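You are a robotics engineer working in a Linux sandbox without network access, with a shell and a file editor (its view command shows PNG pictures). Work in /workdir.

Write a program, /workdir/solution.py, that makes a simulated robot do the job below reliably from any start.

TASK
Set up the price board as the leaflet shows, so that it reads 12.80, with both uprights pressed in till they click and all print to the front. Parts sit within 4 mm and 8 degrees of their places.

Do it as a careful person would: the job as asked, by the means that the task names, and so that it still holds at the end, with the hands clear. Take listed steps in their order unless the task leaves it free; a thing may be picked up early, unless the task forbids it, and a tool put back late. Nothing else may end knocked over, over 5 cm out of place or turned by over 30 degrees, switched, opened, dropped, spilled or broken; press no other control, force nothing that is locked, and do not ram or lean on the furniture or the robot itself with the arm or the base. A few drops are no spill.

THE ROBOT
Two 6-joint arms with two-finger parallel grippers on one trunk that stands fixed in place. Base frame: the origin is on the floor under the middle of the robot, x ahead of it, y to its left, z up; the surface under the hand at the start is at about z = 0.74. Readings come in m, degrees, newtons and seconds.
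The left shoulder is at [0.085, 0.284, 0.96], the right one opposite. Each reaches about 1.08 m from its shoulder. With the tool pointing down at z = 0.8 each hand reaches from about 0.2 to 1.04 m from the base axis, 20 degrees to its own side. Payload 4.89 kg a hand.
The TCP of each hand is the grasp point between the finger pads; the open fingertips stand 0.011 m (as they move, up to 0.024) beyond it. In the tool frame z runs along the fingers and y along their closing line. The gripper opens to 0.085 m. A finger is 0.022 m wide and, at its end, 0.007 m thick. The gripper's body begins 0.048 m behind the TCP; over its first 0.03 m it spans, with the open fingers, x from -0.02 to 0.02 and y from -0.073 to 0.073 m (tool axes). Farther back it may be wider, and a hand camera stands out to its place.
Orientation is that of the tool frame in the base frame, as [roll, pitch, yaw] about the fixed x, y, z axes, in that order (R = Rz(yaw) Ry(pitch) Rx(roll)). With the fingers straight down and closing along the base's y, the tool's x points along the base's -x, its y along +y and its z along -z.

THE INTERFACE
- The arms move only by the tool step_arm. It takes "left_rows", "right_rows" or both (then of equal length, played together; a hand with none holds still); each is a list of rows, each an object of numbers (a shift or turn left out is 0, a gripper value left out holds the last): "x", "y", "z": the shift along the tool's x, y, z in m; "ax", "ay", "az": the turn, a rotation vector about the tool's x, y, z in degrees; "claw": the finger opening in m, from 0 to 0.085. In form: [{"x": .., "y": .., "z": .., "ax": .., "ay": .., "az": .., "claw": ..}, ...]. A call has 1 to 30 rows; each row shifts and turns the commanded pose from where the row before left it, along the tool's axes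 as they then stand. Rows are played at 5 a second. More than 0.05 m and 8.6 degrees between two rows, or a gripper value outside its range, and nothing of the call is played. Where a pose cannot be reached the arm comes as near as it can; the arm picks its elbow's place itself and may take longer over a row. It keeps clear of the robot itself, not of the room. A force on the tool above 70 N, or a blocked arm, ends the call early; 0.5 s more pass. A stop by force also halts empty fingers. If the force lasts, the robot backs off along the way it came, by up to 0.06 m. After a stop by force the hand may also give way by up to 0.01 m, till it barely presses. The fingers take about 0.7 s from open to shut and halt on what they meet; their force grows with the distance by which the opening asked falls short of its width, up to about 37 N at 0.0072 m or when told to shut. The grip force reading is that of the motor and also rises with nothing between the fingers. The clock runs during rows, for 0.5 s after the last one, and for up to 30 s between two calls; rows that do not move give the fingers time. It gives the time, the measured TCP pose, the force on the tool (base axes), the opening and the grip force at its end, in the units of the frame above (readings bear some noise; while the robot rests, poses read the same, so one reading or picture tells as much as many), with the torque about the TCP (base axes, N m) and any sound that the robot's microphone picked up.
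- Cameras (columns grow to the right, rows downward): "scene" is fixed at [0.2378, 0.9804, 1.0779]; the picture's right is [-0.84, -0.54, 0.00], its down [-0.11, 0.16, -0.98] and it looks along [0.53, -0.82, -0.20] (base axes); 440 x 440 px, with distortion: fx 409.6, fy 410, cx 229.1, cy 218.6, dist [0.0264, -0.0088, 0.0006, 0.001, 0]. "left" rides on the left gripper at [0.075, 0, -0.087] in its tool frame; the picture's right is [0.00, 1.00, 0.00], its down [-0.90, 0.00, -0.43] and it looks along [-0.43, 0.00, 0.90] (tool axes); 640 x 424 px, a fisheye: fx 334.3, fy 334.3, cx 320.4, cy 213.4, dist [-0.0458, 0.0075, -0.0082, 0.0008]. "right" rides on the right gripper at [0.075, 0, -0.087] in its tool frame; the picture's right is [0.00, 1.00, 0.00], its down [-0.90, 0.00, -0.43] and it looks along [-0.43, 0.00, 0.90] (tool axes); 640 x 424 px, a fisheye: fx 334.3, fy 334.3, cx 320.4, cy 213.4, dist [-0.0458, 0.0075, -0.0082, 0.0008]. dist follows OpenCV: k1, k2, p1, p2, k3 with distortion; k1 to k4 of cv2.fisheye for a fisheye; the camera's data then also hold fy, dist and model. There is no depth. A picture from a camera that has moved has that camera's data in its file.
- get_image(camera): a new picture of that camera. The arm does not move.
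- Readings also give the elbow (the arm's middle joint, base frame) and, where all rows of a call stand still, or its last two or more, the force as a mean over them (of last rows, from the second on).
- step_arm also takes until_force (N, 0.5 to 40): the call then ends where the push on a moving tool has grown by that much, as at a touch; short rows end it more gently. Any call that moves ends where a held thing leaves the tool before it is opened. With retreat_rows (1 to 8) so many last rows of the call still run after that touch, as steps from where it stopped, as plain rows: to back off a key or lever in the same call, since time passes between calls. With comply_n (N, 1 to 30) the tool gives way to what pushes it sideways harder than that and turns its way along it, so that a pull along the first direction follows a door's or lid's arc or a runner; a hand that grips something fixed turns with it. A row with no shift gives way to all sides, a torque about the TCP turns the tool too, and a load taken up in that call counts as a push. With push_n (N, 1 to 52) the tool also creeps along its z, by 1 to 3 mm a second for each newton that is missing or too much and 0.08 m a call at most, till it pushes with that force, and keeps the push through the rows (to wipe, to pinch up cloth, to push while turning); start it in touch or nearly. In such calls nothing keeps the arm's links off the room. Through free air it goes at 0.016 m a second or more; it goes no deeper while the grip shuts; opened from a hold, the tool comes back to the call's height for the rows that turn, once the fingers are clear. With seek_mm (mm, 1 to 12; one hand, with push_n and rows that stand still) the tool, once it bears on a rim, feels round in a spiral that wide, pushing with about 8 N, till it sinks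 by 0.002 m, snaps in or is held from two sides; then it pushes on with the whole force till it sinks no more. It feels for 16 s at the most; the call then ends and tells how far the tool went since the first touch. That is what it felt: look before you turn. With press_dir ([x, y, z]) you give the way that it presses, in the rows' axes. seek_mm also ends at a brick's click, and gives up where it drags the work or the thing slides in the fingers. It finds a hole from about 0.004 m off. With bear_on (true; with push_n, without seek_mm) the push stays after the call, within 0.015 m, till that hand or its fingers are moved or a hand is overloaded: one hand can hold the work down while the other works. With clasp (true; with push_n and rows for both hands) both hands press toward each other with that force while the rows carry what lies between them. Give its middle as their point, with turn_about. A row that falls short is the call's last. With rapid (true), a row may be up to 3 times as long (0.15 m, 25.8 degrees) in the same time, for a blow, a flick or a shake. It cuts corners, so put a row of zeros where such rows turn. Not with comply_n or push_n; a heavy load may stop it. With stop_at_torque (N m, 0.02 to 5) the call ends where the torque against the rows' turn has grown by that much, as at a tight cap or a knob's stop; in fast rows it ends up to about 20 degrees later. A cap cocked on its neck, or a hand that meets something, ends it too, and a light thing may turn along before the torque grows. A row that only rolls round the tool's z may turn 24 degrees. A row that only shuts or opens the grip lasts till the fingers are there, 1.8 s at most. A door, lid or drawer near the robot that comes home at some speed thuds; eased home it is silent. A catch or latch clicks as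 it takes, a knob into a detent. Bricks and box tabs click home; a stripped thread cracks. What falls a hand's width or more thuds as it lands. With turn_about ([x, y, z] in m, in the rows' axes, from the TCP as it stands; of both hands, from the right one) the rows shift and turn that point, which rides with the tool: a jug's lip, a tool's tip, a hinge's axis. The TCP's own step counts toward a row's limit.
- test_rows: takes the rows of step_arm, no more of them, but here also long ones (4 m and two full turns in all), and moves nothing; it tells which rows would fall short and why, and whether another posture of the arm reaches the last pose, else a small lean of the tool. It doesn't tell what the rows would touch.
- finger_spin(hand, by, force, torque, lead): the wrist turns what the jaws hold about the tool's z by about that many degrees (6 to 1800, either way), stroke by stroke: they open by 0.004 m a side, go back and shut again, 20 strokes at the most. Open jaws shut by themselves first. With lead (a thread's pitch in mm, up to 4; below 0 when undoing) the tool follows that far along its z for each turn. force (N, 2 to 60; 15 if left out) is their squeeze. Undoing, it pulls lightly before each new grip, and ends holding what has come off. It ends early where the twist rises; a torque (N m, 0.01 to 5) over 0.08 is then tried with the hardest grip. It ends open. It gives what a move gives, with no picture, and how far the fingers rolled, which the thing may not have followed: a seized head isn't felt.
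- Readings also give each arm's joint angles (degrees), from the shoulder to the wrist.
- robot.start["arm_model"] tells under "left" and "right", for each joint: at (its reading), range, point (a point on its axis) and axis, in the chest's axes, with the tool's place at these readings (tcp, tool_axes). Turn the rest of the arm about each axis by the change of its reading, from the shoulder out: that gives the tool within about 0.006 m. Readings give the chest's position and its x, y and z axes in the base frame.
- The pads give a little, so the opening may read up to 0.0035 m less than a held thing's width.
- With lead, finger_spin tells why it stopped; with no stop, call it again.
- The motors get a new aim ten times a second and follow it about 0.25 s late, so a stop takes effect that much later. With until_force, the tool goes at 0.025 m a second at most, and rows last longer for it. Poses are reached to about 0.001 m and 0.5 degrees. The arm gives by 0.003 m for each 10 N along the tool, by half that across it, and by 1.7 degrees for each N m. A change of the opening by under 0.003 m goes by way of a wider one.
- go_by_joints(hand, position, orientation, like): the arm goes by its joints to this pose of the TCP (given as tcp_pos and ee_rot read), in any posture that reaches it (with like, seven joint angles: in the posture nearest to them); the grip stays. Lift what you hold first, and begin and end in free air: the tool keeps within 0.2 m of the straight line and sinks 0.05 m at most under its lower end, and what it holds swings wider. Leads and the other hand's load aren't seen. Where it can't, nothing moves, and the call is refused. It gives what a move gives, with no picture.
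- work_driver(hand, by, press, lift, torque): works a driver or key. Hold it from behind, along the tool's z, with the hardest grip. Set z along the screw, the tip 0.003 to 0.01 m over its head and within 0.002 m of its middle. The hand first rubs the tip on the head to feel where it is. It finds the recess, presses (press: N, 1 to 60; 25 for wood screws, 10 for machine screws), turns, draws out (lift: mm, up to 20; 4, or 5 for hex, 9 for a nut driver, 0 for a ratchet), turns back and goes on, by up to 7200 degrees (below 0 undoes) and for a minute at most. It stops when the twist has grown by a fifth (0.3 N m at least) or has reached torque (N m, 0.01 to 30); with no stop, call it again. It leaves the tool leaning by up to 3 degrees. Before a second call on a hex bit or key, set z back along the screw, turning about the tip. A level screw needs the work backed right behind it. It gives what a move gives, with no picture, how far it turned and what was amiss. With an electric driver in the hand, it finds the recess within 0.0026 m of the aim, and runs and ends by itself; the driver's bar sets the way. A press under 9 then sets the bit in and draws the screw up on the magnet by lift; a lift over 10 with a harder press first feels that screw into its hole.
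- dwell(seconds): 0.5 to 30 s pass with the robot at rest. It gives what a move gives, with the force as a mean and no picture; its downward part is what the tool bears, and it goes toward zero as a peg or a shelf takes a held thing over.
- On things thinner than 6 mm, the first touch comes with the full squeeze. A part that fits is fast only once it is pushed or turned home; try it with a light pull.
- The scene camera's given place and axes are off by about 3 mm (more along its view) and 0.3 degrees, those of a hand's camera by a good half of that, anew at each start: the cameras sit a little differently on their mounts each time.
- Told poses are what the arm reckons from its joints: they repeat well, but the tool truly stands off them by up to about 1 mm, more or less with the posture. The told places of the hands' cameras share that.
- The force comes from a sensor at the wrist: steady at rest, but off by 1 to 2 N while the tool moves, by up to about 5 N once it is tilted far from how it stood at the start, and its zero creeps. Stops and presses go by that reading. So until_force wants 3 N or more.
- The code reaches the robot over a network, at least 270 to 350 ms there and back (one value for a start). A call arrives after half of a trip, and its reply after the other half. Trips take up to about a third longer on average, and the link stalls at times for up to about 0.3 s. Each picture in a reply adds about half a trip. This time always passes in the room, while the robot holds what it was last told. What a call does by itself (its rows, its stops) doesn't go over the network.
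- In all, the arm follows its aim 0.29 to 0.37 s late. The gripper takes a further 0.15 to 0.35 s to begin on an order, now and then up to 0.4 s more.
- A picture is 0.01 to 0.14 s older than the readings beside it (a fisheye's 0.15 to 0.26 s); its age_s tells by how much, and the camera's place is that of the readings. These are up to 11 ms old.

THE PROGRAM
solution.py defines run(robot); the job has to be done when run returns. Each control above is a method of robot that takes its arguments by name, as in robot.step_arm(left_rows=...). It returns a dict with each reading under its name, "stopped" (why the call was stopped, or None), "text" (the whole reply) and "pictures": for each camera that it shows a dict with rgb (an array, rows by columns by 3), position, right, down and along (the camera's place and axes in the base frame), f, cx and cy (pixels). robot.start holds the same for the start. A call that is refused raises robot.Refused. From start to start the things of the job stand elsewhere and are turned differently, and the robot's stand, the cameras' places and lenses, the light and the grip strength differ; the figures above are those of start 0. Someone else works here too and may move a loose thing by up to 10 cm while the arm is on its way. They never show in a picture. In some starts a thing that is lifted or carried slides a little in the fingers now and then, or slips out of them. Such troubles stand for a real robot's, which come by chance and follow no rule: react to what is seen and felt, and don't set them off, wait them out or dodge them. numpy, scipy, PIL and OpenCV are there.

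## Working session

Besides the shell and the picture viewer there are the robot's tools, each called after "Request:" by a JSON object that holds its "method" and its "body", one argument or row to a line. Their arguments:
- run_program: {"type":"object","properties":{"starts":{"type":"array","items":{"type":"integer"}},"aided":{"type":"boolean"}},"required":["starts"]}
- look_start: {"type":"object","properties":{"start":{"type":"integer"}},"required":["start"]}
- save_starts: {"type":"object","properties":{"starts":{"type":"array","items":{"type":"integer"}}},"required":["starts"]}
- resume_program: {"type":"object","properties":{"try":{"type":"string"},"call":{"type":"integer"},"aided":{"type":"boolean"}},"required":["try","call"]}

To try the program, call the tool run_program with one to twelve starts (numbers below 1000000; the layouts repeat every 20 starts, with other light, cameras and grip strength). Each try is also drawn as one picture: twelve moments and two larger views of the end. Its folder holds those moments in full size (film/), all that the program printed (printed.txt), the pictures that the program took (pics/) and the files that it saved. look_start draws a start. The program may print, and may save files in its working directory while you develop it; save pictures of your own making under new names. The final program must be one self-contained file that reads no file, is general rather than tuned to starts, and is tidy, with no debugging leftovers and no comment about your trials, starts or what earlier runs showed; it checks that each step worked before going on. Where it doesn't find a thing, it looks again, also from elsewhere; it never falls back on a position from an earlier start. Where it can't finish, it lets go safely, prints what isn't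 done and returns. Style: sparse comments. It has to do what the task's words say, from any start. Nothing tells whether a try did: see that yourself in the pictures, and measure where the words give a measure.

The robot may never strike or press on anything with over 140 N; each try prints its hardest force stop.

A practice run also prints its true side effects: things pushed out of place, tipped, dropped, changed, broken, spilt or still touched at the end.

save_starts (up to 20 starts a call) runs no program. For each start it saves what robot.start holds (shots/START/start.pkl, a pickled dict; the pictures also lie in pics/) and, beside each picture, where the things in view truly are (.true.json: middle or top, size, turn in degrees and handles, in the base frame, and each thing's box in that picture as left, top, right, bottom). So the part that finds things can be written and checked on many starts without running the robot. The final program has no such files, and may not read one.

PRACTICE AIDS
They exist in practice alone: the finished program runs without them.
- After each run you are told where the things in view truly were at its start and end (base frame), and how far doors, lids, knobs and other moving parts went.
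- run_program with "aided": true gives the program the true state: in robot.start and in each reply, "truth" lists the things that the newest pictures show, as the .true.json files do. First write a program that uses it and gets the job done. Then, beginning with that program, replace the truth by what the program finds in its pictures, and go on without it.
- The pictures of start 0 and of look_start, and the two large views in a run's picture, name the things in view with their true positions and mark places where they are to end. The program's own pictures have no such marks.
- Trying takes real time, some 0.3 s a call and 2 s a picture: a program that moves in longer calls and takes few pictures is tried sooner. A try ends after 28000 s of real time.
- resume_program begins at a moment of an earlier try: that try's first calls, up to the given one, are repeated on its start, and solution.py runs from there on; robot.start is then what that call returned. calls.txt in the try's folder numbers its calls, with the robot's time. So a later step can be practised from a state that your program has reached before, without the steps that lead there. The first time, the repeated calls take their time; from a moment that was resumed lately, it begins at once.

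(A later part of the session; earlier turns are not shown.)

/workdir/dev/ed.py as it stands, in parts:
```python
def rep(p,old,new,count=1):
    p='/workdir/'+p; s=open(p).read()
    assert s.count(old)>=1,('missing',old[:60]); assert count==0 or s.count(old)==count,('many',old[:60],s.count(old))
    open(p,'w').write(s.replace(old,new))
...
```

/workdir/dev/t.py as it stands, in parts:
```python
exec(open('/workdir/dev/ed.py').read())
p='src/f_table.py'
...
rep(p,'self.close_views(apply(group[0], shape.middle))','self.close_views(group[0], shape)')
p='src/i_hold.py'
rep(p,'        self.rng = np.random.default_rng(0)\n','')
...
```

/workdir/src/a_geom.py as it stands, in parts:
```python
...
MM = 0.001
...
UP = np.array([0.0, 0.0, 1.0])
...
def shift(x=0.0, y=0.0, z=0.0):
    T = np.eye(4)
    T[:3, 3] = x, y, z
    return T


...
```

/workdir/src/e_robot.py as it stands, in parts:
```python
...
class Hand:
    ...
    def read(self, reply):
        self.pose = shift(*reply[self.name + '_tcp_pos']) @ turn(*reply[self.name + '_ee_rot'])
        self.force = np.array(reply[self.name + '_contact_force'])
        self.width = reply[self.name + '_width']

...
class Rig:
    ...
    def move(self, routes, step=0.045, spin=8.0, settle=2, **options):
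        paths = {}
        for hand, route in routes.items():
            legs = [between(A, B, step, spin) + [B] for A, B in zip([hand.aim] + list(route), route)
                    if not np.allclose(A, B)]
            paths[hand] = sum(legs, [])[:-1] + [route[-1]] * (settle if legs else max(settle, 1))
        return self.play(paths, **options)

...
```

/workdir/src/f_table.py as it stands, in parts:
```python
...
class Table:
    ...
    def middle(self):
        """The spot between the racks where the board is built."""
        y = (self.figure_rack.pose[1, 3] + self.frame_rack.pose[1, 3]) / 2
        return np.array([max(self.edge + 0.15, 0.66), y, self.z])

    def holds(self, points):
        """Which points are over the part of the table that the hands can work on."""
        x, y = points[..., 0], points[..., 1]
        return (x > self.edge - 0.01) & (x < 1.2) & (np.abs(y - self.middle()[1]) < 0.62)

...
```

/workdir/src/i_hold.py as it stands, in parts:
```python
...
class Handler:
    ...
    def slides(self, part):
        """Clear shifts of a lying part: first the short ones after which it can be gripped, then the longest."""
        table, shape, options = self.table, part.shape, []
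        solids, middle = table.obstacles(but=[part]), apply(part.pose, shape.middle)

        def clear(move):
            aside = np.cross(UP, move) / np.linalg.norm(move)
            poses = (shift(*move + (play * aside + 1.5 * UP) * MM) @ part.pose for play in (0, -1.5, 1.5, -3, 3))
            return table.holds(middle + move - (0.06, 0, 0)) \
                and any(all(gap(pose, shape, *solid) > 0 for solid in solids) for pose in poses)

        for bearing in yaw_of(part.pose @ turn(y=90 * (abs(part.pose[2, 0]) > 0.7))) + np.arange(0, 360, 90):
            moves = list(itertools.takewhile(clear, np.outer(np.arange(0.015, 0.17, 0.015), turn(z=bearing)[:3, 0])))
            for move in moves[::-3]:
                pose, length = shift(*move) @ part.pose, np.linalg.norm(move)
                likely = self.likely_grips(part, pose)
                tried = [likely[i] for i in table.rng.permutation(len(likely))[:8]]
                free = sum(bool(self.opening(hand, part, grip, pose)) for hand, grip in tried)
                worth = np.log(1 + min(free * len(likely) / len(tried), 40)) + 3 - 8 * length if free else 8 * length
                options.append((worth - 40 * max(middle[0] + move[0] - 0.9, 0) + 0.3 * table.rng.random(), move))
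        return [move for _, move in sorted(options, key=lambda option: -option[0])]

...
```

View /workdir/v/a.png

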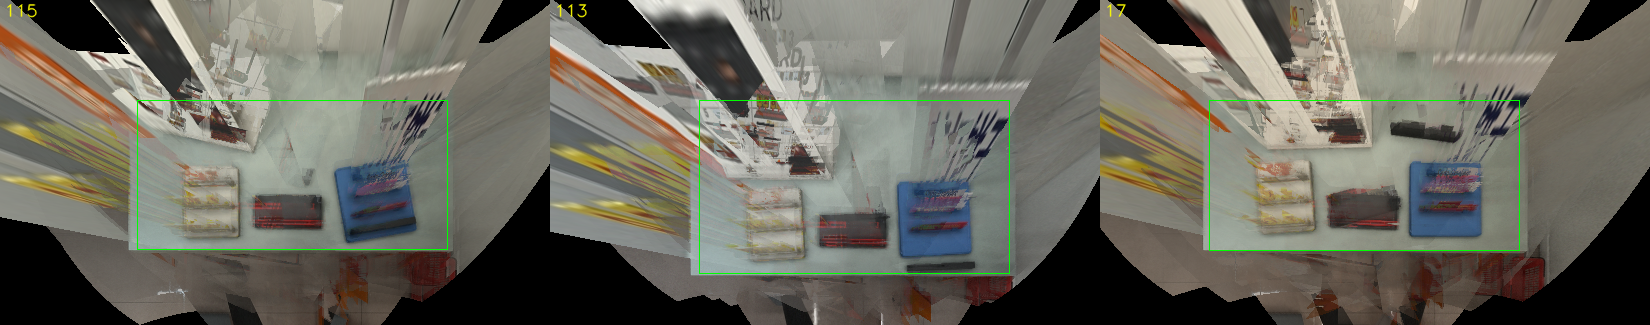

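```bash
cd /workdir && cat > /tmp/p.py <<'E'
exec(open('/workdir/dev/ed.py').read())
H='src/i_hold.py'
rep(H,"""            aside = np.cross(UP, move) / np.linalg.norm(move)
            poses = (shift(*move + (play * aside + 1.5 * UP) * MM) @ part.pose for play in (0, -1.5, 1.5, -3, 3))
            return table.holds(middle + move - (0.06, 0, 0)) \\
""","""            way = move / np.linalg.norm(move)
            poses = (shift(*move + (play * np.cross(UP, way) + 1.5 * UP) * MM) @ part.pose for play in (0, -2, 2))
            return table.holds(middle + move + 0.1 * way) \\
""")
rep(H,"""                options.append((worth - 40 * max(middle[0] + move[0] - 0.9, 0) + 0.3 * table.rng.random(), move))
""","""                x, y, _ = middle + move
                worth -= 40 * max(x - 0.9, 0) + 2 * abs(y - table.middle()[1])
                options.append((worth + 0.3 * table.rng.random(), move))
""")
E
python3 /tmp/p.py; export OMP_NUM_THREADS=1 OPENBLAS_NUM_THREADS=1; (timeout 560 python3 dev/far.py "[9,12,14,*range(30,60,2)]" > /tmp/o1.txt 2>&1 & timeout 560 python3 dev/far.py "[19,28,*range(31,60,2)]" > /tmp/o2.txt 2>&1; wait); sort -n /tmp/o1.txt /tmp/o2.txt | sed -E 's/ +/ /g' | cut -c1-230 | grep -E 'FAIL|N.*N'; cat /tmp/o1.txt /tmp/o2.txt | wc -l
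```

```text
9 8 [1068. -178. -76.] ok 5s Nr[-73. -18.][ 0.8 0.2 -0.6] Nr[-40. 160.][ 0.3 0.1 -1. ] Nr[-40. 160.][ 0.2 0.3 -0.9] l
12 15 [1056. -447. -96.] FAIL many 2s Nr[-60. 6.][ 0.5 0.1 -0.8] Nr[ -16. -149.][ 0.2 -0. -1. ] Nr[ 17. 164.][ 0.2 -0.1 -1. ] Nr[ -17. -164.][ 0.2 0.1 -1. ] Nr[ 17. 164.][ 0.2 -0.1 -1. ] Nr[ -17. -164.][ 0.2 0.1 -1. ] Nr[ 17. 164.
14 2 [1080. -232. -70.] ok 2s Nr[-56. 155.][ 0.7 0.1 -0.7] Nr[-56. 155.][ 0.5 0.4 -0.8] l
19 15 [1060. -442. -102.] FAIL many 2s Nr[-59. 12.][ 0.5 0. -0.9] Nr[ -34. -161.][ 0.3 0.1 -1. ] Nr[ 34. 161.][ 0. -0.1 -1. ] Nr[ -34. -161.][ 0.3 0.1 -1. ] Nr[ 34. 161.][ 0.1 -0.1 -1. ] Nr[ -34. -161.][ 0.3 -0.1 -0.9] Nr[ 34. 161
28 15 [1085. -428. -103.] FAIL many 2s Nr[-73. 17.][ 0.6 -0.1 -0.8] Nr[ -38. -161.][ 0.4 -0. -0.9] Nr[ -3. -15.][ 0.2 0.1 -1. ] Nr[ 38. 161.][ 0.1 -0.1 -1. ] Nr[ -38. -161.][ 0.4 0.1 -0.9] Nr[ 38. 161.][ 0.1 -0.1 -1. ] Nr[ -38. -1
30 2 [1047. -248. -83.] ok 1s Nr[-60. -7.][ 0.5 0.1 -0.8] Nr[-19. 164.][ 0.2 0.1 -1. ] Nr[-9. 74.][ 0.2 0. -1. ] l
35 2 [1094. -253. -66.] FAIL the top rail lies where it cannot be gripped 16s Nr[ 6. -14.][ 0.4 0.2 -0.9] Nr[ 19. -41.][ 0.5 0.2 -0.9] Nr[ 19. -41.][ 0.5 0.1 -0.9] Nr[ 19. -41.][ 0.6 0.1 -0.8]
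37 2 [1048. -299. -78.] ok 1s Nr[-35. 161.][ 0.4 0. -0.9] Nr[-25. 117.][ 0.4 0.1 -0.9] l
38 3 [1086. -196. -75.] FAIL the top rail lies where it cannot be gripped 14s Nr[-42. 160.][ 0.7 0. -0.7] Nr[-4. 15.][ 0.6 0.2 -0.8] Nr[15. 4.][ 0.5 0.4 -0.8]
42 2 [1090. -249. -78.] FAIL the top rail lies where it cannot be gripped 9s Nr[-34. 161.][ 0.7 0.1 -0.8] Nr[-19. 88.][ 0.6 0.1 -0.8]
44 17 [1057. -222. -67.] ok 4s Nr[-66. 151.][ 0.6 0. -0.8] Nr[-66. 151.][ 0.4 0.4 -0.8] l
48 2 [1072. -284. -78.] ok 4s Nr[-73. -15.][ 0.6 0.1 -0.8] Nr[-34. 162.][ 0.2 -0.1 -1. ] Nr[-34. 162.][ 0.1 0.1 -1. ] l
54 6 [1039. -329. -86.] ok 2s Nr[-60. -4.][ 0.5 -0.1 -0.9] Nr[-11. 165.][ 0.1 0. -1. ] Nr[-11. 165.][ 0.1 0.1 -1. ] l
35
```

```bash
cd /workdir && wc -l src/*.py && cat mk.sh && ls runs | tail -8 && grep -n "def \|^class " src/j_fit.py src/i_hold.py src/k_run.py
```

```text
    85 src/a_geom.py
   283 src/b_shapes.py
   191 src/c_vision.py
   103 src/d_search.py
   262 src/d_wide.py
   190 src/e_robot.py
   295 src/f_table.py
   156 src/g_base.py
   126 src/h_find.py
   358 src/i_hold.py
   376 src/j_fit.py
    39 src/k_run.py
  2464 total
#!/bin/sh
cd /workdir; cat src/*.py dev/dbg.py dev/$1.py > solution.py
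027_start31
027_start45
027_start52
028_start28
029_start28
030_start28
031_start28
032_start17
src/j_fit.py:12:class Fitting:
src/j_fit.py:25:    def depth(self):
src/j_fit.py:28:    def high(self, grip):
src/j_fit.py:33:class Fitter:
src/j_fit.py:34:    def __init__(self, table):
src/j_fit.py:39:    def learn_prints(self, rack, hand):
src/j_fit.py:60:    def read_tiles(self):
src/j_fit.py:76:    def fittings(self):
src/j_fit.py:89:    def seat(self, job):
src/j_fit.py:92:    def twin(self, job, hand, grip):
src/j_fit.py:97:    def merit(self, job, hand, grip, need=0.002):
src/j_fit.py:106:    def serves(self, job, hand, grip):
src/j_fit.py:110:    def eye_pose(self, hand, target, bearing, rise, distance):
src/j_fit.py:116:    def watch(self, job, hand, grip=None, choice=0):
src/j_fit.py:138:    def prepare(self, job, hand, grip):
src/j_fit.py:141:    def sight(self, job, trust=1.1):
src/j_fit.py:147:    def offset(self, job):
src/j_fit.py:154:    def engaged(self, job, slack=1.0):
src/j_fit.py:159:    def bring(self, job, height, force):
src/j_fit.py:165:    def line_up(self, job, attempt):
src/j_fit.py:191:    def insert(self, job):
src/j_fit.py:211:    def press(self, job, hand):
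src/j_fit.py:230:    def finish(self, job):
src/j_fit.py:249:    def join(self, job):
src/j_fit.py:255:    def fit_part(self, job):
src/j_fit.py:287:    def make_room(self, part):
src/j_fit.py:300:    def clear_rail(self, lane=RAIL_LANES[0]):
src/j_fit.py:305:        def place():
src/j_fit.py:309:        def merit(hand, grip):
src/j_fit.py:331:    def misplaced(self, jobs):
src/j_fit.py:347:        def sits(job):
src/j_fit.py:356:    def put_down(self, part):
src/j_fit.py:371:    def let_go(self):
src/i_hold.py:11:class Grip:
src/i_hold.py:20:def grips(shape):
src/i_hold.py:55:def strain(hand, tools):
src/i_hold.py:62:def compatible(first, second):
src/i_hold.py:69:class Handler:
src/i_hold.py:70:    def __init__(self, table, finder):
src/i_hold.py:73:    def holder(self, part):
src/i_hold.py:76:    def hold_on(self, part):
src/i_hold.py:79:    def after_slip(self, part):
src/i_hold.py:86:    def opening(self, hand, part, grip, pose):
src/i_hold.py:95:    def likely_grips(self, part, pose):
src/i_hold.py:109:    def choices(self, part, merit):
src/i_hold.py:125:    def slides(self, part):
src/i_hold.py:130:        def clear(move):
src/i_hold.py:149:    def pushes(self, part, move):
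src/i_hold.py:164:    def nudge(self, part):
src/i_hold.py:185:    def close_on(self, hand, part, grip):
src/i_hold.py:203:    def take(self, part, merit, prepare=None):
src/i_hold.py:231:    def release(self, part, carrier):
src/i_hold.py:238:    def lay(self, part, pose):
src/i_hold.py:245:    def measure_part(self, part, views, poses=(), others=(), trust=1.1):
src/i_hold.py:265:    def meet(self, part, visits):
src/i_hold.py:291:    def sight_held(self, part):
src/i_hold.py:297:    def recognise(self, part):
src/i_hold.py:311:    def inspect(self, part):
src/i_hold.py:334:    def hand_over(self, part, merit):
src/i_hold.py:339:        def serving(hand):
src/k_run.py:5:def place_base(table, fitter):
src/k_run.py:17:def run(robot):
```

```bash
cd /workdir && cat dev/far.py
```

```text
import sys; A=sys.argv[1:]; __name__='x'
exec(open('/workdir/dev/fk.py').read())
for seed in eval(A[0]):
    rng=np.random.default_rng(seed); n=rng.choice([1,2,3,6,7,8,10,15,17,19,9,13]); rig,t=world(n); m=BaseMover(t); f=fakefit(rig,t); LOG.clear()
    t.base.pose=planar(*m.stand()[0],0.74); jobs=f.fittings()
    for j in jobs[:9]: j.part.pass_to(t.base); j.part.pose=f.seat(j)
    P=t.frame_rack.pose@at(rng.uniform(-110,110),rng.uniform(235,290))@turn(z=rng.uniform(-25,25)); t.rail.pose=P; t0=time.time()
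    on=f.handler.nudge; S={}
    def nudge(p):
        og=rig.go
        def go(h,*r,**k):
            if k.get('step')==0.005: mv=r[0][:3,3]-h.aim[:3,3]; S['move']=mv-0.007*mv/np.linalg.norm(mv); S['z']=h.aim[:3,2]; S['h']=h.name[0]
            return og(h,*r,**k)
        rig.go=go
        try: on(p)
        finally: rig.go=og
        LOG.append('N%s%s%s'%(S['h'],(S['move'][:2]/MM).round(),S['z'].round(1))); p.pose=shift(*S['move'])@p.pose; p.lost=False
        if len(LOG)>8: raise Exception('many')
    f.handler.nudge=nudge
    def _ti(self,*a): raise Exception(a[0])
    Trouble.__init__=_ti
    try: f.fit_part(jobs[9]); r='ok'
    except Exception as e: r='FAIL '+str(e)
    print(seed,n,(flat(P)*[1000,1000,1]).round(),r,'%.0fs'%(time.time()-t0),' '.join(l if l[0]=='N' else l[7:8] for l in LOG if 'watch' not in l),flush=True)
```

```bash
cd /workdir && cat src/i_hold.py
```

```text
# ---------------------------------------------------------------- taking parts up and passing them between the hands

STANDOFF = 65
HANDOVER_COST = 4
PUSH_GAP = 0.007


@dataclasses.dataclass
class Grip:
    """The tool's pose in a part's frame. `feels`: the fingertips end at the far face and feel for what is under it."""
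    pose: np.ndarray
    width: float
    cost: float
    feels: bool


@functools.lru_cache(None)
def grips(shape):
    """All the ways to pinch one of the shape's boxes."""
    found, axes = [], np.eye(3)
    pad = np.array(lattice(np.linspace(-10, 10, 11), np.linspace(-35, -1, 18))) * MM
    tilts = (0, -15, 15, -30, 30, -48, 48)
    for box, (a, u, v), side, tilt in lattice(shape.boxes, itertools.permutations(range(3)), (1, -1), tilts):
        size, middle = box[1] - box[0], box.mean(0)
        if size[a] > 0.076 or shape is STAR and 0.03 < size[a] < 0.06:
            continue
        along = side * axes[v] * np.cos(tilt * DEG) + axes[u] * np.sin(tilt * DEG)
        frame = np.c_[np.cross(axes[a], along), axes[a], along]
        points, corner = pad @ frame[:, ::2].T, 0.011 * abs(np.sin(tilt * DEG))
        depths = {0.031 + corner / 2, 0.024, 0.018, 0.011, min(size[v] - 0.5 * MM, 0.018)}
        for depth, offset in lattice(sorted(depths), np.array((0, -12, 12, -24, 24, -45, 45, -80, 80)) * MM):
            tip = side * axes[v] * (depth - corner - size[v] / 2)
            inside = np.abs(tip + points)[:, v] < size[v] / 2
            if abs(offset) > max(size[u] / 2 - 0.006, 0) or not inside.any():
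                continue
            tip[u] = offset - points[inside, u].mean()
            touch = np.all(np.abs(tip + points) <= size / 2, axis=1)
            pose = shift(*middle + tip - along * tip_depth(size[a]))
            pose[:3, :3] = frame
            if touch.any() and points[touch].dot(along).max() > -0.02 \
                    and gripper_shape(size[a] + 0.006).nearest(apply(inv(pose), shape.skin)) > 0.002:
                lever = np.linalg.norm(middle + tip + points[touch].mean(0) - shape.middle)
                cost = size[a] / 0.03 + lever / 0.025 + (lever / 0.07) ** 2
                cost = cost + 3 * (1 - np.sqrt(touch.mean())) + abs(tilt) / 90
                found += [Grip(pose @ turn(z=flip), size[a], cost, abs(depth - size[v]) < 0.002) for flip in (0, 180)]
    if shape is STAR:
        spins = [at(z=56) @ turn(y=angle) @ at(z=-56) for angle in (-44, -22, 22, 44)]
        found += [dataclasses.replace(grip, pose=spin @ grip.pose) for grip in found for spin in spins
                  if grip.width > 0.06 and abs(grip.pose[1, 2]) > 0.6]
    return found


def strain(hand, tools):
    """How awkward these poses of the tool are for this arm: least when it points down, its camera outward or back."""
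    x, z = tools[..., :3, 0], tools[..., :3, 2]
    return 3 * (1 + z[..., 2]) + 2 * np.maximum(hand.side * z[..., 1], 0) + 2 * np.maximum(-z[..., 0], 0) \
        + 0.8 * np.abs(z[..., 1]) + 0.3 * (1 + x[..., 0]) ** 2 - 0.1 * hand.side * x[..., 1]


def compatible(first, second):
    """Whether two hands can hold a part with these grips, and come and go."""
    shapes = [gripper_shape(min(grip.width + 0.014, OPEN)) for grip in (first, second)]
    return all(gap(first.pose @ at(z=-a), shapes[0], second.pose @ at(z=-b), shapes[1]) > 0.003
               for a, b in ((0, 0), (0, 20), (20, 0), (0, 45), (45, 0)))


class Handler:
    def __init__(self, table, finder):
        self.table, self.rig, self.finder = table, table.rig, finder

    def holder(self, part):
        return part.carrier if part.carrier in self.rig.hands else None

    def hold_on(self, part):
        return Grip(inv(part.offset), part.carrier.holds, 0, False)

    def after_slip(self, part):
        """The part's place is unknown, and the hands go up."""
        part.lose()
        for hand in self.rig.hands:
            hand.holds = 0.0
        self.rig.move({hand: [at(z=50) @ hand.aim] for hand in self.rig.hands})

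    def opening(self, hand, part, grip, pose):
        """The finger opening with which the hand can get to this grip and lift the part; None if it can't."""
        tool = pose @ grip.pose @ at(z=-1.5 * grip.feels)
        path = [tool, tool @ at(z=-STANDOFF), tool, at(z=45) @ tool]
        for width in np.minimum(grip.width + np.array((0.022, 0.012, 0.007)), OPEN):
            if self.table.passable(hand, path, 0.0015, width=width, but=[part], arms=False):
                return width
        return None

    def likely_grips(self, part, pose):
        """The (hand, grip) pairs that are in reach and seem free if the part lies at this pose."""
        table, options = self.table, np.array(grips(part.shape))
        tools = pose @ np.array([grip.pose for grip in options])
        reached = np.array([hand.reaches(tools) & (tools[:, 2, 2] < -0.3) for hand in self.rig.hands])
        solids = [solid for solid in table.solids(but=[part]) if gap(pose, part.shape, *solid) < FAR]
        for width in {grip.width for grip in options}:
            some = reached.any(0) & [grip.width == width for grip in options]
            corners = np.vstack([lattice(*box.T) for box in gripper_shape(min(width + 0.007, OPEN)).boxes])
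            points = carry(tools[some] @ at(z=-1.5), corners)
            rooms = [points[..., 2] - table.z] + [shape.distance(apply(inv(T), points)) for T, shape in solids]
            reached[:, some] &= np.min(rooms, axis=(0, 2)) > 0.001
        return [(hand, grip) for hand, good in zip(self.rig.hands, reached) for grip in options[good]]

    def choices(self, part, merit):
        """(hand, grip, opening) to take the part with, best first. `merit` gives a grip's (cost, check) in use."""
        options = []
        for hand, grip in self.likely_grips(part, part.pose):
            tool = part.pose @ grip.pose
            cost = grip.cost + strain(hand, tool) + 4 * max(hand.side * (self.table.middle()[1] - tool[1, 3]), 0)
            cost += sum(3 * np.all(np.less(apart(tool, miss), (0.03, 20))) for miss in part.misses)
            extra, check = merit(hand, grip)
            options.append((cost + HANDOVER_COST, hand, grip, None))
            if extra < HANDOVER_COST:
                options.append((cost + extra, hand, grip, check))
        for _, hand, grip, check in sorted(options, key=lambda option: option[0]):
            opening = self.opening(hand, part, grip, part.pose)
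            if opening and (check is None or check()):
                yield hand, grip, opening

    def slides(self, part):
        """Clear shifts of a lying part: first the short ones after which it can be gripped, then the longest."""
        table, shape, options = self.table, part.shape, []
        solids, middle = table.obstacles(but=[part]), apply(part.pose, shape.middle)

        def clear(move):
            way = move / np.linalg.norm(move)
            poses = (shift(*move + (play * np.cross(UP, way) + 1.5 * UP) * MM) @ part.pose for play in (0, -2, 2))
            return table.holds(middle + move + 0.1 * way) \
                and any(all(gap(pose, shape, *solid) > 0 for solid in solids) for pose in poses)

        for bearing in yaw_of(part.pose @ turn(y=90 * (abs(part.pose[2, 0]) > 0.7))) + np.arange(0, 360, 90):
            moves = list(itertools.takewhile(clear, np.outer(np.arange(0.015, 0.17, 0.015), turn(z=bearing)[:3, 0])))
            for move in moves[::-3]:
                pose, length = shift(*move) @ part.pose, np.linalg.norm(move)
                likely = self.likely_grips(part, pose)
                tried = [likely[i] for i in table.rng.permutation(len(likely))[:8]]
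                free = sum(bool(self.opening(hand, part, grip, pose)) for hand, grip in tried)
                worth = np.log(1 + min(free * len(likely) / len(tried), 40)) + 3 - 8 * length if free else 8 * length
                x, y, _ = middle + move
                worth -= 40 * max(x - 0.9, 0) + 2 * abs(y - table.middle()[1])
                options.append((worth + 0.3 * table.rng.random(), move))
        return [move for _, move in sorted(options, key=lambda option: -option[0])]

    def pushes(self, part, move):
        """(hand, tool pose) pairs that put the shut fingertips just behind the part, the least leaning first."""
        way, skin = move / np.linalg.norm(move), apply(part.pose, part.shape.skin)
        rear = skin[skin @ way < (skin @ way).min() + 0.002]
        spot = rear.mean(0) + 0.002 * UP - PUSH_GAP * way
        hands = sorted(self.rig.hands, key=lambda hand: hand.side * (self.table.middle()[1] - spot[1]))
        fingers = np.array(lattice((-0.011, 0.011), (-0.007, 0.007), tip_depth(0) - np.arange(0, 0.03, 0.003)))
        leans = lattice([0], [0], (90, -90, 0, 180)) + list(self.table.rng.uniform(-1, 1, (1200, 3)) * (55, 58, 180))
        for (aside, ahead, roll), hand in lattice(sorted(leans, key=lambda lean: np.hypot(*lean[:2])), hands):
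            tool = turn(aside, ahead, np.arctan2(way[1], way[0]) / DEG) @ DOWN @ turn(z=roll)
            points = apply(tool, fingers)
            tip = points[points[:, 2] < points[:, 2].min() + 0.5 * MM].mean(0)
            level = points[points[:, 2] - tip[2] < np.ptp(rear[:, 2]) + MM]
            yield hand, shift(*spot - tip - way * ((level - tip) @ way).max()) @ tool

    def nudge(self, part):
        """Pushes a lying part by its edge to where it can be gripped."""
        table, rig = self.table, self.rig
        for move, hand, tool in ((move, *push) for move in self.slides(part)[:8] for push in self.pushes(part, move)):
            run_up = PUSH_GAP * move / np.linalg.norm(move)
            path = [at(z=40) @ tool, tool, shift(*move + run_up) @ tool, shift(*move) @ at(z=40) @ tool]
            if table.passable(hand, path, 0.0015, width=0.0, but=[part], arms=False):
                hand.claw = 0.0
                if table.visit(hand, path[0]):
                    break
        else:
            raise Trouble(f'the {part.name} lies where it cannot be gripped')
        if rig.go(hand, at(z=-10) @ tool, step=0.004, until_force=6):
            rig.go(hand, at(z=0.7) @ hand.aim, settle=1)
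        end = shift(*move + run_up) @ hand.aim
        for _ in range(3):
            if not rig.go(hand, end, step=0.005, until_force=3.5):
                break
        rig.go(hand, shift(*-run_up) @ at(z=3) @ hand.aim, shift(*-run_up) @ at(z=45) @ hand.aim)
        part.lose()

    def close_on(self, hand, part, grip):
        """From the standoff: goes in and grips. Backs off again and tells False if that fails."""
        rig, opening = self.rig, hand.claw
        tool = part.pose @ grip.pose
        rig.go(hand, tool @ at(z=5 - STANDOFF) @ hand.lag(), settle=1)
        growth = (tip_depth(grip.width + 0.006) - tip_depth(opening)) / MM
        goal = tool @ at(z=(growth + 5.5) * grip.feels)
        touched = rig.go(hand, goal @ hand.lag(), step=0.005, until_force=7)
        if not touched or (inv(tool) @ hand.pose)[2, 3] > -0.004:
            if grip.feels or touched:
                rig.go(hand, hand.aim @ at(z=-growth - 0.2), settle=1)
            rig.grip(hand, 0.0)
            if abs(hand.width - grip.width) < max(0.0025, 0.1 * grip.width) and hand.width > 0.0015:
                return True
            rig.grip(hand, opening)
        rig.go(hand, hand.aim @ at(z=-STANDOFF), step=0.02)
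        return False

    def take(self, part, merit, prepare=None):
        """One try at taking the part from where it stands or lies. Tells whether there is a way to get at it."""
        table, rig = self.table, self.rig
        planned, source = part.pose, part.carrier or part
        for hand, grip, opening in itertools.islice(self.choices(part, merit), 6):
            if part.fallen or not (prepare and prepare(hand, grip)):
                table.park(rig.other(hand))
            hand.claw = opening
            if table.visit(hand, planned @ grip.pose @ at(z=-STANDOFF)):
                break
        else:
            return False
        if not table.confirm(source, [rig.look(hand)]) and not part.fallen:
            table.locate(source, hand)
        if apart(planned, part.pose)[0] > 0.008:
            return True
        if apart(hand.aim, part.pose @ grip.pose)[0] > 0.08:
            table.travel(hand, part.pose @ grip.pose @ at(z=-STANDOFF), opening)
        if self.close_on(hand, part, grip):
            part.carrier, part.offset, hand.holds = hand, inv(grip.pose), hand.width
            for _ in range(4):
                if rig.go(hand, at(z=42) @ hand.aim, step=0.012) or table.room(hand, hand.aim, arms=False) > 0.004:
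                    break
        else:
            part.misses.append(part.pose @ grip.pose)
            part.lose()
        return True

    def release(self, part, carrier):
        hand = part.carrier
        part.pass_to(carrier)
        claw, hand.holds = min(hand.holds + 0.014, OPEN), 0.0
        self.rig.grip(hand, claw)
        self.rig.go(hand, hand.aim @ at(z=-STANDOFF), step=0.015)

    def lay(self, part, pose):
        """Lowers the held part at this pose till it touches, and lets go."""
        hand = part.carrier
        self.table.travel(hand, at(z=50) @ pose @ inv(part.offset))
        self.rig.go(hand, at(z=-60) @ hand.aim, step=0.005, until_force=6)
        self.release(part, None)

    def measure_part(self, part, views, poses=(), others=(), trust=1.1):
        """Fits the part from these poses, or as held and perhaps slid, with the other things' bodies.
        Stores the poses and gives the views if it was made out."""
        play, pivot, results = (2,) * 6, np.eye(4), []
        if self.holder(part):
            play, pivot = (3, 1, 3, 0.7, 3, 0.7), inv(part.offset)
            probes = [Probe(view, self.table.solids(but=[part])) for view in views]
            poses = [part.pose, slide_search(probes, part)]
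        for pose in poses:
            bodies = {thing: copy.copy(body) for thing, body in dict(others).items()}
            bodies[part] = Body(part.shape, pose, play, pivot, reach=6)
            fitted = self.table.measure(views, bodies)
            results.append((part.credit(bodies[part], fitted) * (1 if results else trust), bodies, fitted))
        credit, bodies, fitted = max(results, key=lambda result: result[0])
        if not credit or any(body.match < 0.42 for body in bodies.values()):
            return None
        for thing, body in bodies.items():
            thing.pose = body.pose
        return fitted

    def meet(self, part, visits):
        """Holds the part out and brings the other hand near it. A visit is (cost, pose in the part's frame, opening).
        Returns the index of the one that was made."""
        table, rig, giver = self.table, self.rig, part.carrier
        taker, held = rig.other(giver), inv(part.offset)
        costs, poses, openings = map(np.array, zip(*visits))
        index = table.rng.integers(len(visits), size=100000)
        spots = table.rng.uniform((-0.1, -0.25, 0.12), (0.22, 0.25, 0.45), (len(index), 3))
        places = random_turns(len(index), table.rng)
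        places[:, :3, 3] = table.middle() + spots
        places = places @ shift(*-part.shape.middle)
        gives, takes = places @ held, places @ poses[index]
        costs = costs[index] + strain(giver, gives) + strain(taker, takes) + np.abs(spots - (0.14, 0, 0)) @ (4, 3, 6)
        order = np.argsort(np.where(giver.reaches(gives) & taker.reaches(takes), costs, np.inf))
        table.park(taker)
        for k in order[:600]:
            if table.passable(giver, [gives[k], gives[k] @ at(z=-STANDOFF)], 0.03):
                with giver.supposing(gives[k]):
                    path, taker.claw = [takes[k], takes[k] @ at(z=-STANDOFF)], openings[index[k]]
                    free = table.passable(taker, path, 0.002, width=taker.claw, but=[part])
                    way = free and table.route(taker, path[1])
                if way and table.drive(giver, table.route(giver, gives[k])) and table.drive(taker, way):
                    return index[k]
                table.park(taker)
        raise Trouble(f'the hands cannot meet with the {part.name}')

    def sight_held(self, part):
        """Measures the part that is held out, with both cameras."""
        views = self.measure_part(part, [self.rig.look(hand) for hand in self.rig.hands])
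        if views and part.sightings is not None:
            part.sightings += [(view, part.pose) for view in views]

    def recognise(self, part):
        """Settles which way a part is turned if its sightings tell. Else gives the turnings to be looked at."""
        if part.sightings is None:
            return []
        ways = turnings(part.shape)
        scores = [[likeness(mark, view, pose @ way) for mark in part.marks for view, pose in part.sightings]
                  for way in ways]
        best = np.array([max((s for s in row if s is not None), default=-1) for row in scores])
        if best.max() > max(0.62 - 0.01 * len(part.sightings), np.sort(best)[-2] + 0.15):
            part.offset, part.sightings = part.offset @ ways[best.argmax()], None
            return []
        known = np.array([sum(s is not None for s in row) for row in scores]) - 5 * np.maximum(best, 0)
        return [way for way, share in zip(ways, known) if share < known.min() + 0.5 or share == 0]

    def inspect(self, part):
        """Shows the held part to the other hand's camera till it is known which way it is turned."""
        table, viewer, held = self.table, self.rig.other(part.carrier), self.hold_on(part)
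        for lap in range(5):
            ways = self.recognise(part)
            if not ways:
                return
            visits = []
            for way, mark, lean, bearing in lattice(ways, part.marks, (20, 45), np.arange(0, 360, 45) + 20 * lap):
                points, normal = apply(way, mark.points[::7]), way[:3, :3] @ mark.normal
                facing = Rotation.align_vectors([-normal], [UP])[0].as_rotvec()
                frame = twist(np.r_[points.mean(0), facing])
                camera = frame @ turn(z=bearing) @ turn(x=lean) @ shift(z=-0.15)
                eye = apply(inv(held.pose), camera[:3, 3])
                hidden = gripper_shape(held.width).hides(eye, apply(inv(held.pose), points))
                if hidden.mean() < 0.35:
                    visits += [(lean / 30 + 4 * hidden.mean() + 2 * table.rng.random() * bool(lap),
                                camera @ turn(z=roll) @ inv(viewer.mount), OPEN) for roll in (0, 90, 180, 270)]
            self.meet(part, visits)
            self.sight_held(part)
        if self.recognise(part):
            raise Trouble(f'it cannot be seen which way the {part.name} is turned')

    def hand_over(self, part, merit):
        """Passes the part to the other hand: into a grip that serves, else into one from which that can be had."""
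        rig, giver, held = self.rig, part.carrier, self.hold_on(part)
        taker = rig.other(giver)

        def serving(hand):
            options = sorted(((*merit(hand, grip), grip) for grip in grips(part.shape)), key=lambda o: o[0] + o[2].cost)
            return ((cost + grip.cost, grip) for cost, check, grip in options if cost < HANDOVER_COST and check())

        offers = list(itertools.islice(((cost, grip) for cost, grip in serving(taker) if compatible(held, grip)), 16))
        if not offers:
            goals = [grip for _, grip in itertools.islice(serving(giver), 8)]
            offers = ((grip.cost, grip) for grip in sorted(grips(part.shape), key=lambda grip: grip.cost)
                      if compatible(held, grip) and any(compatible(grip, goal) for goal in goals))
            offers = list(itertools.islice(offers, 30))
        grip = offers[self.meet(part, [(cost, grip.pose, min(grip.width + 0.016, OPEN)) for cost, grip in offers])][1]
        planned = part.pose
        self.sight_held(part)
        if apart(planned, part.pose)[0] > 0.003 and not compatible(self.hold_on(part), grip):
            return
        if self.close_on(taker, part, grip):
            claw, giver.holds = min(giver.holds + 0.012, OPEN), 0.0
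            part.carrier, part.offset, taker.holds = taker, inv(grip.pose), taker.width
            rig.grip(giver, claw)
            rig.go(giver, giver.aim @ at(z=-STANDOFF), step=0.015)
```

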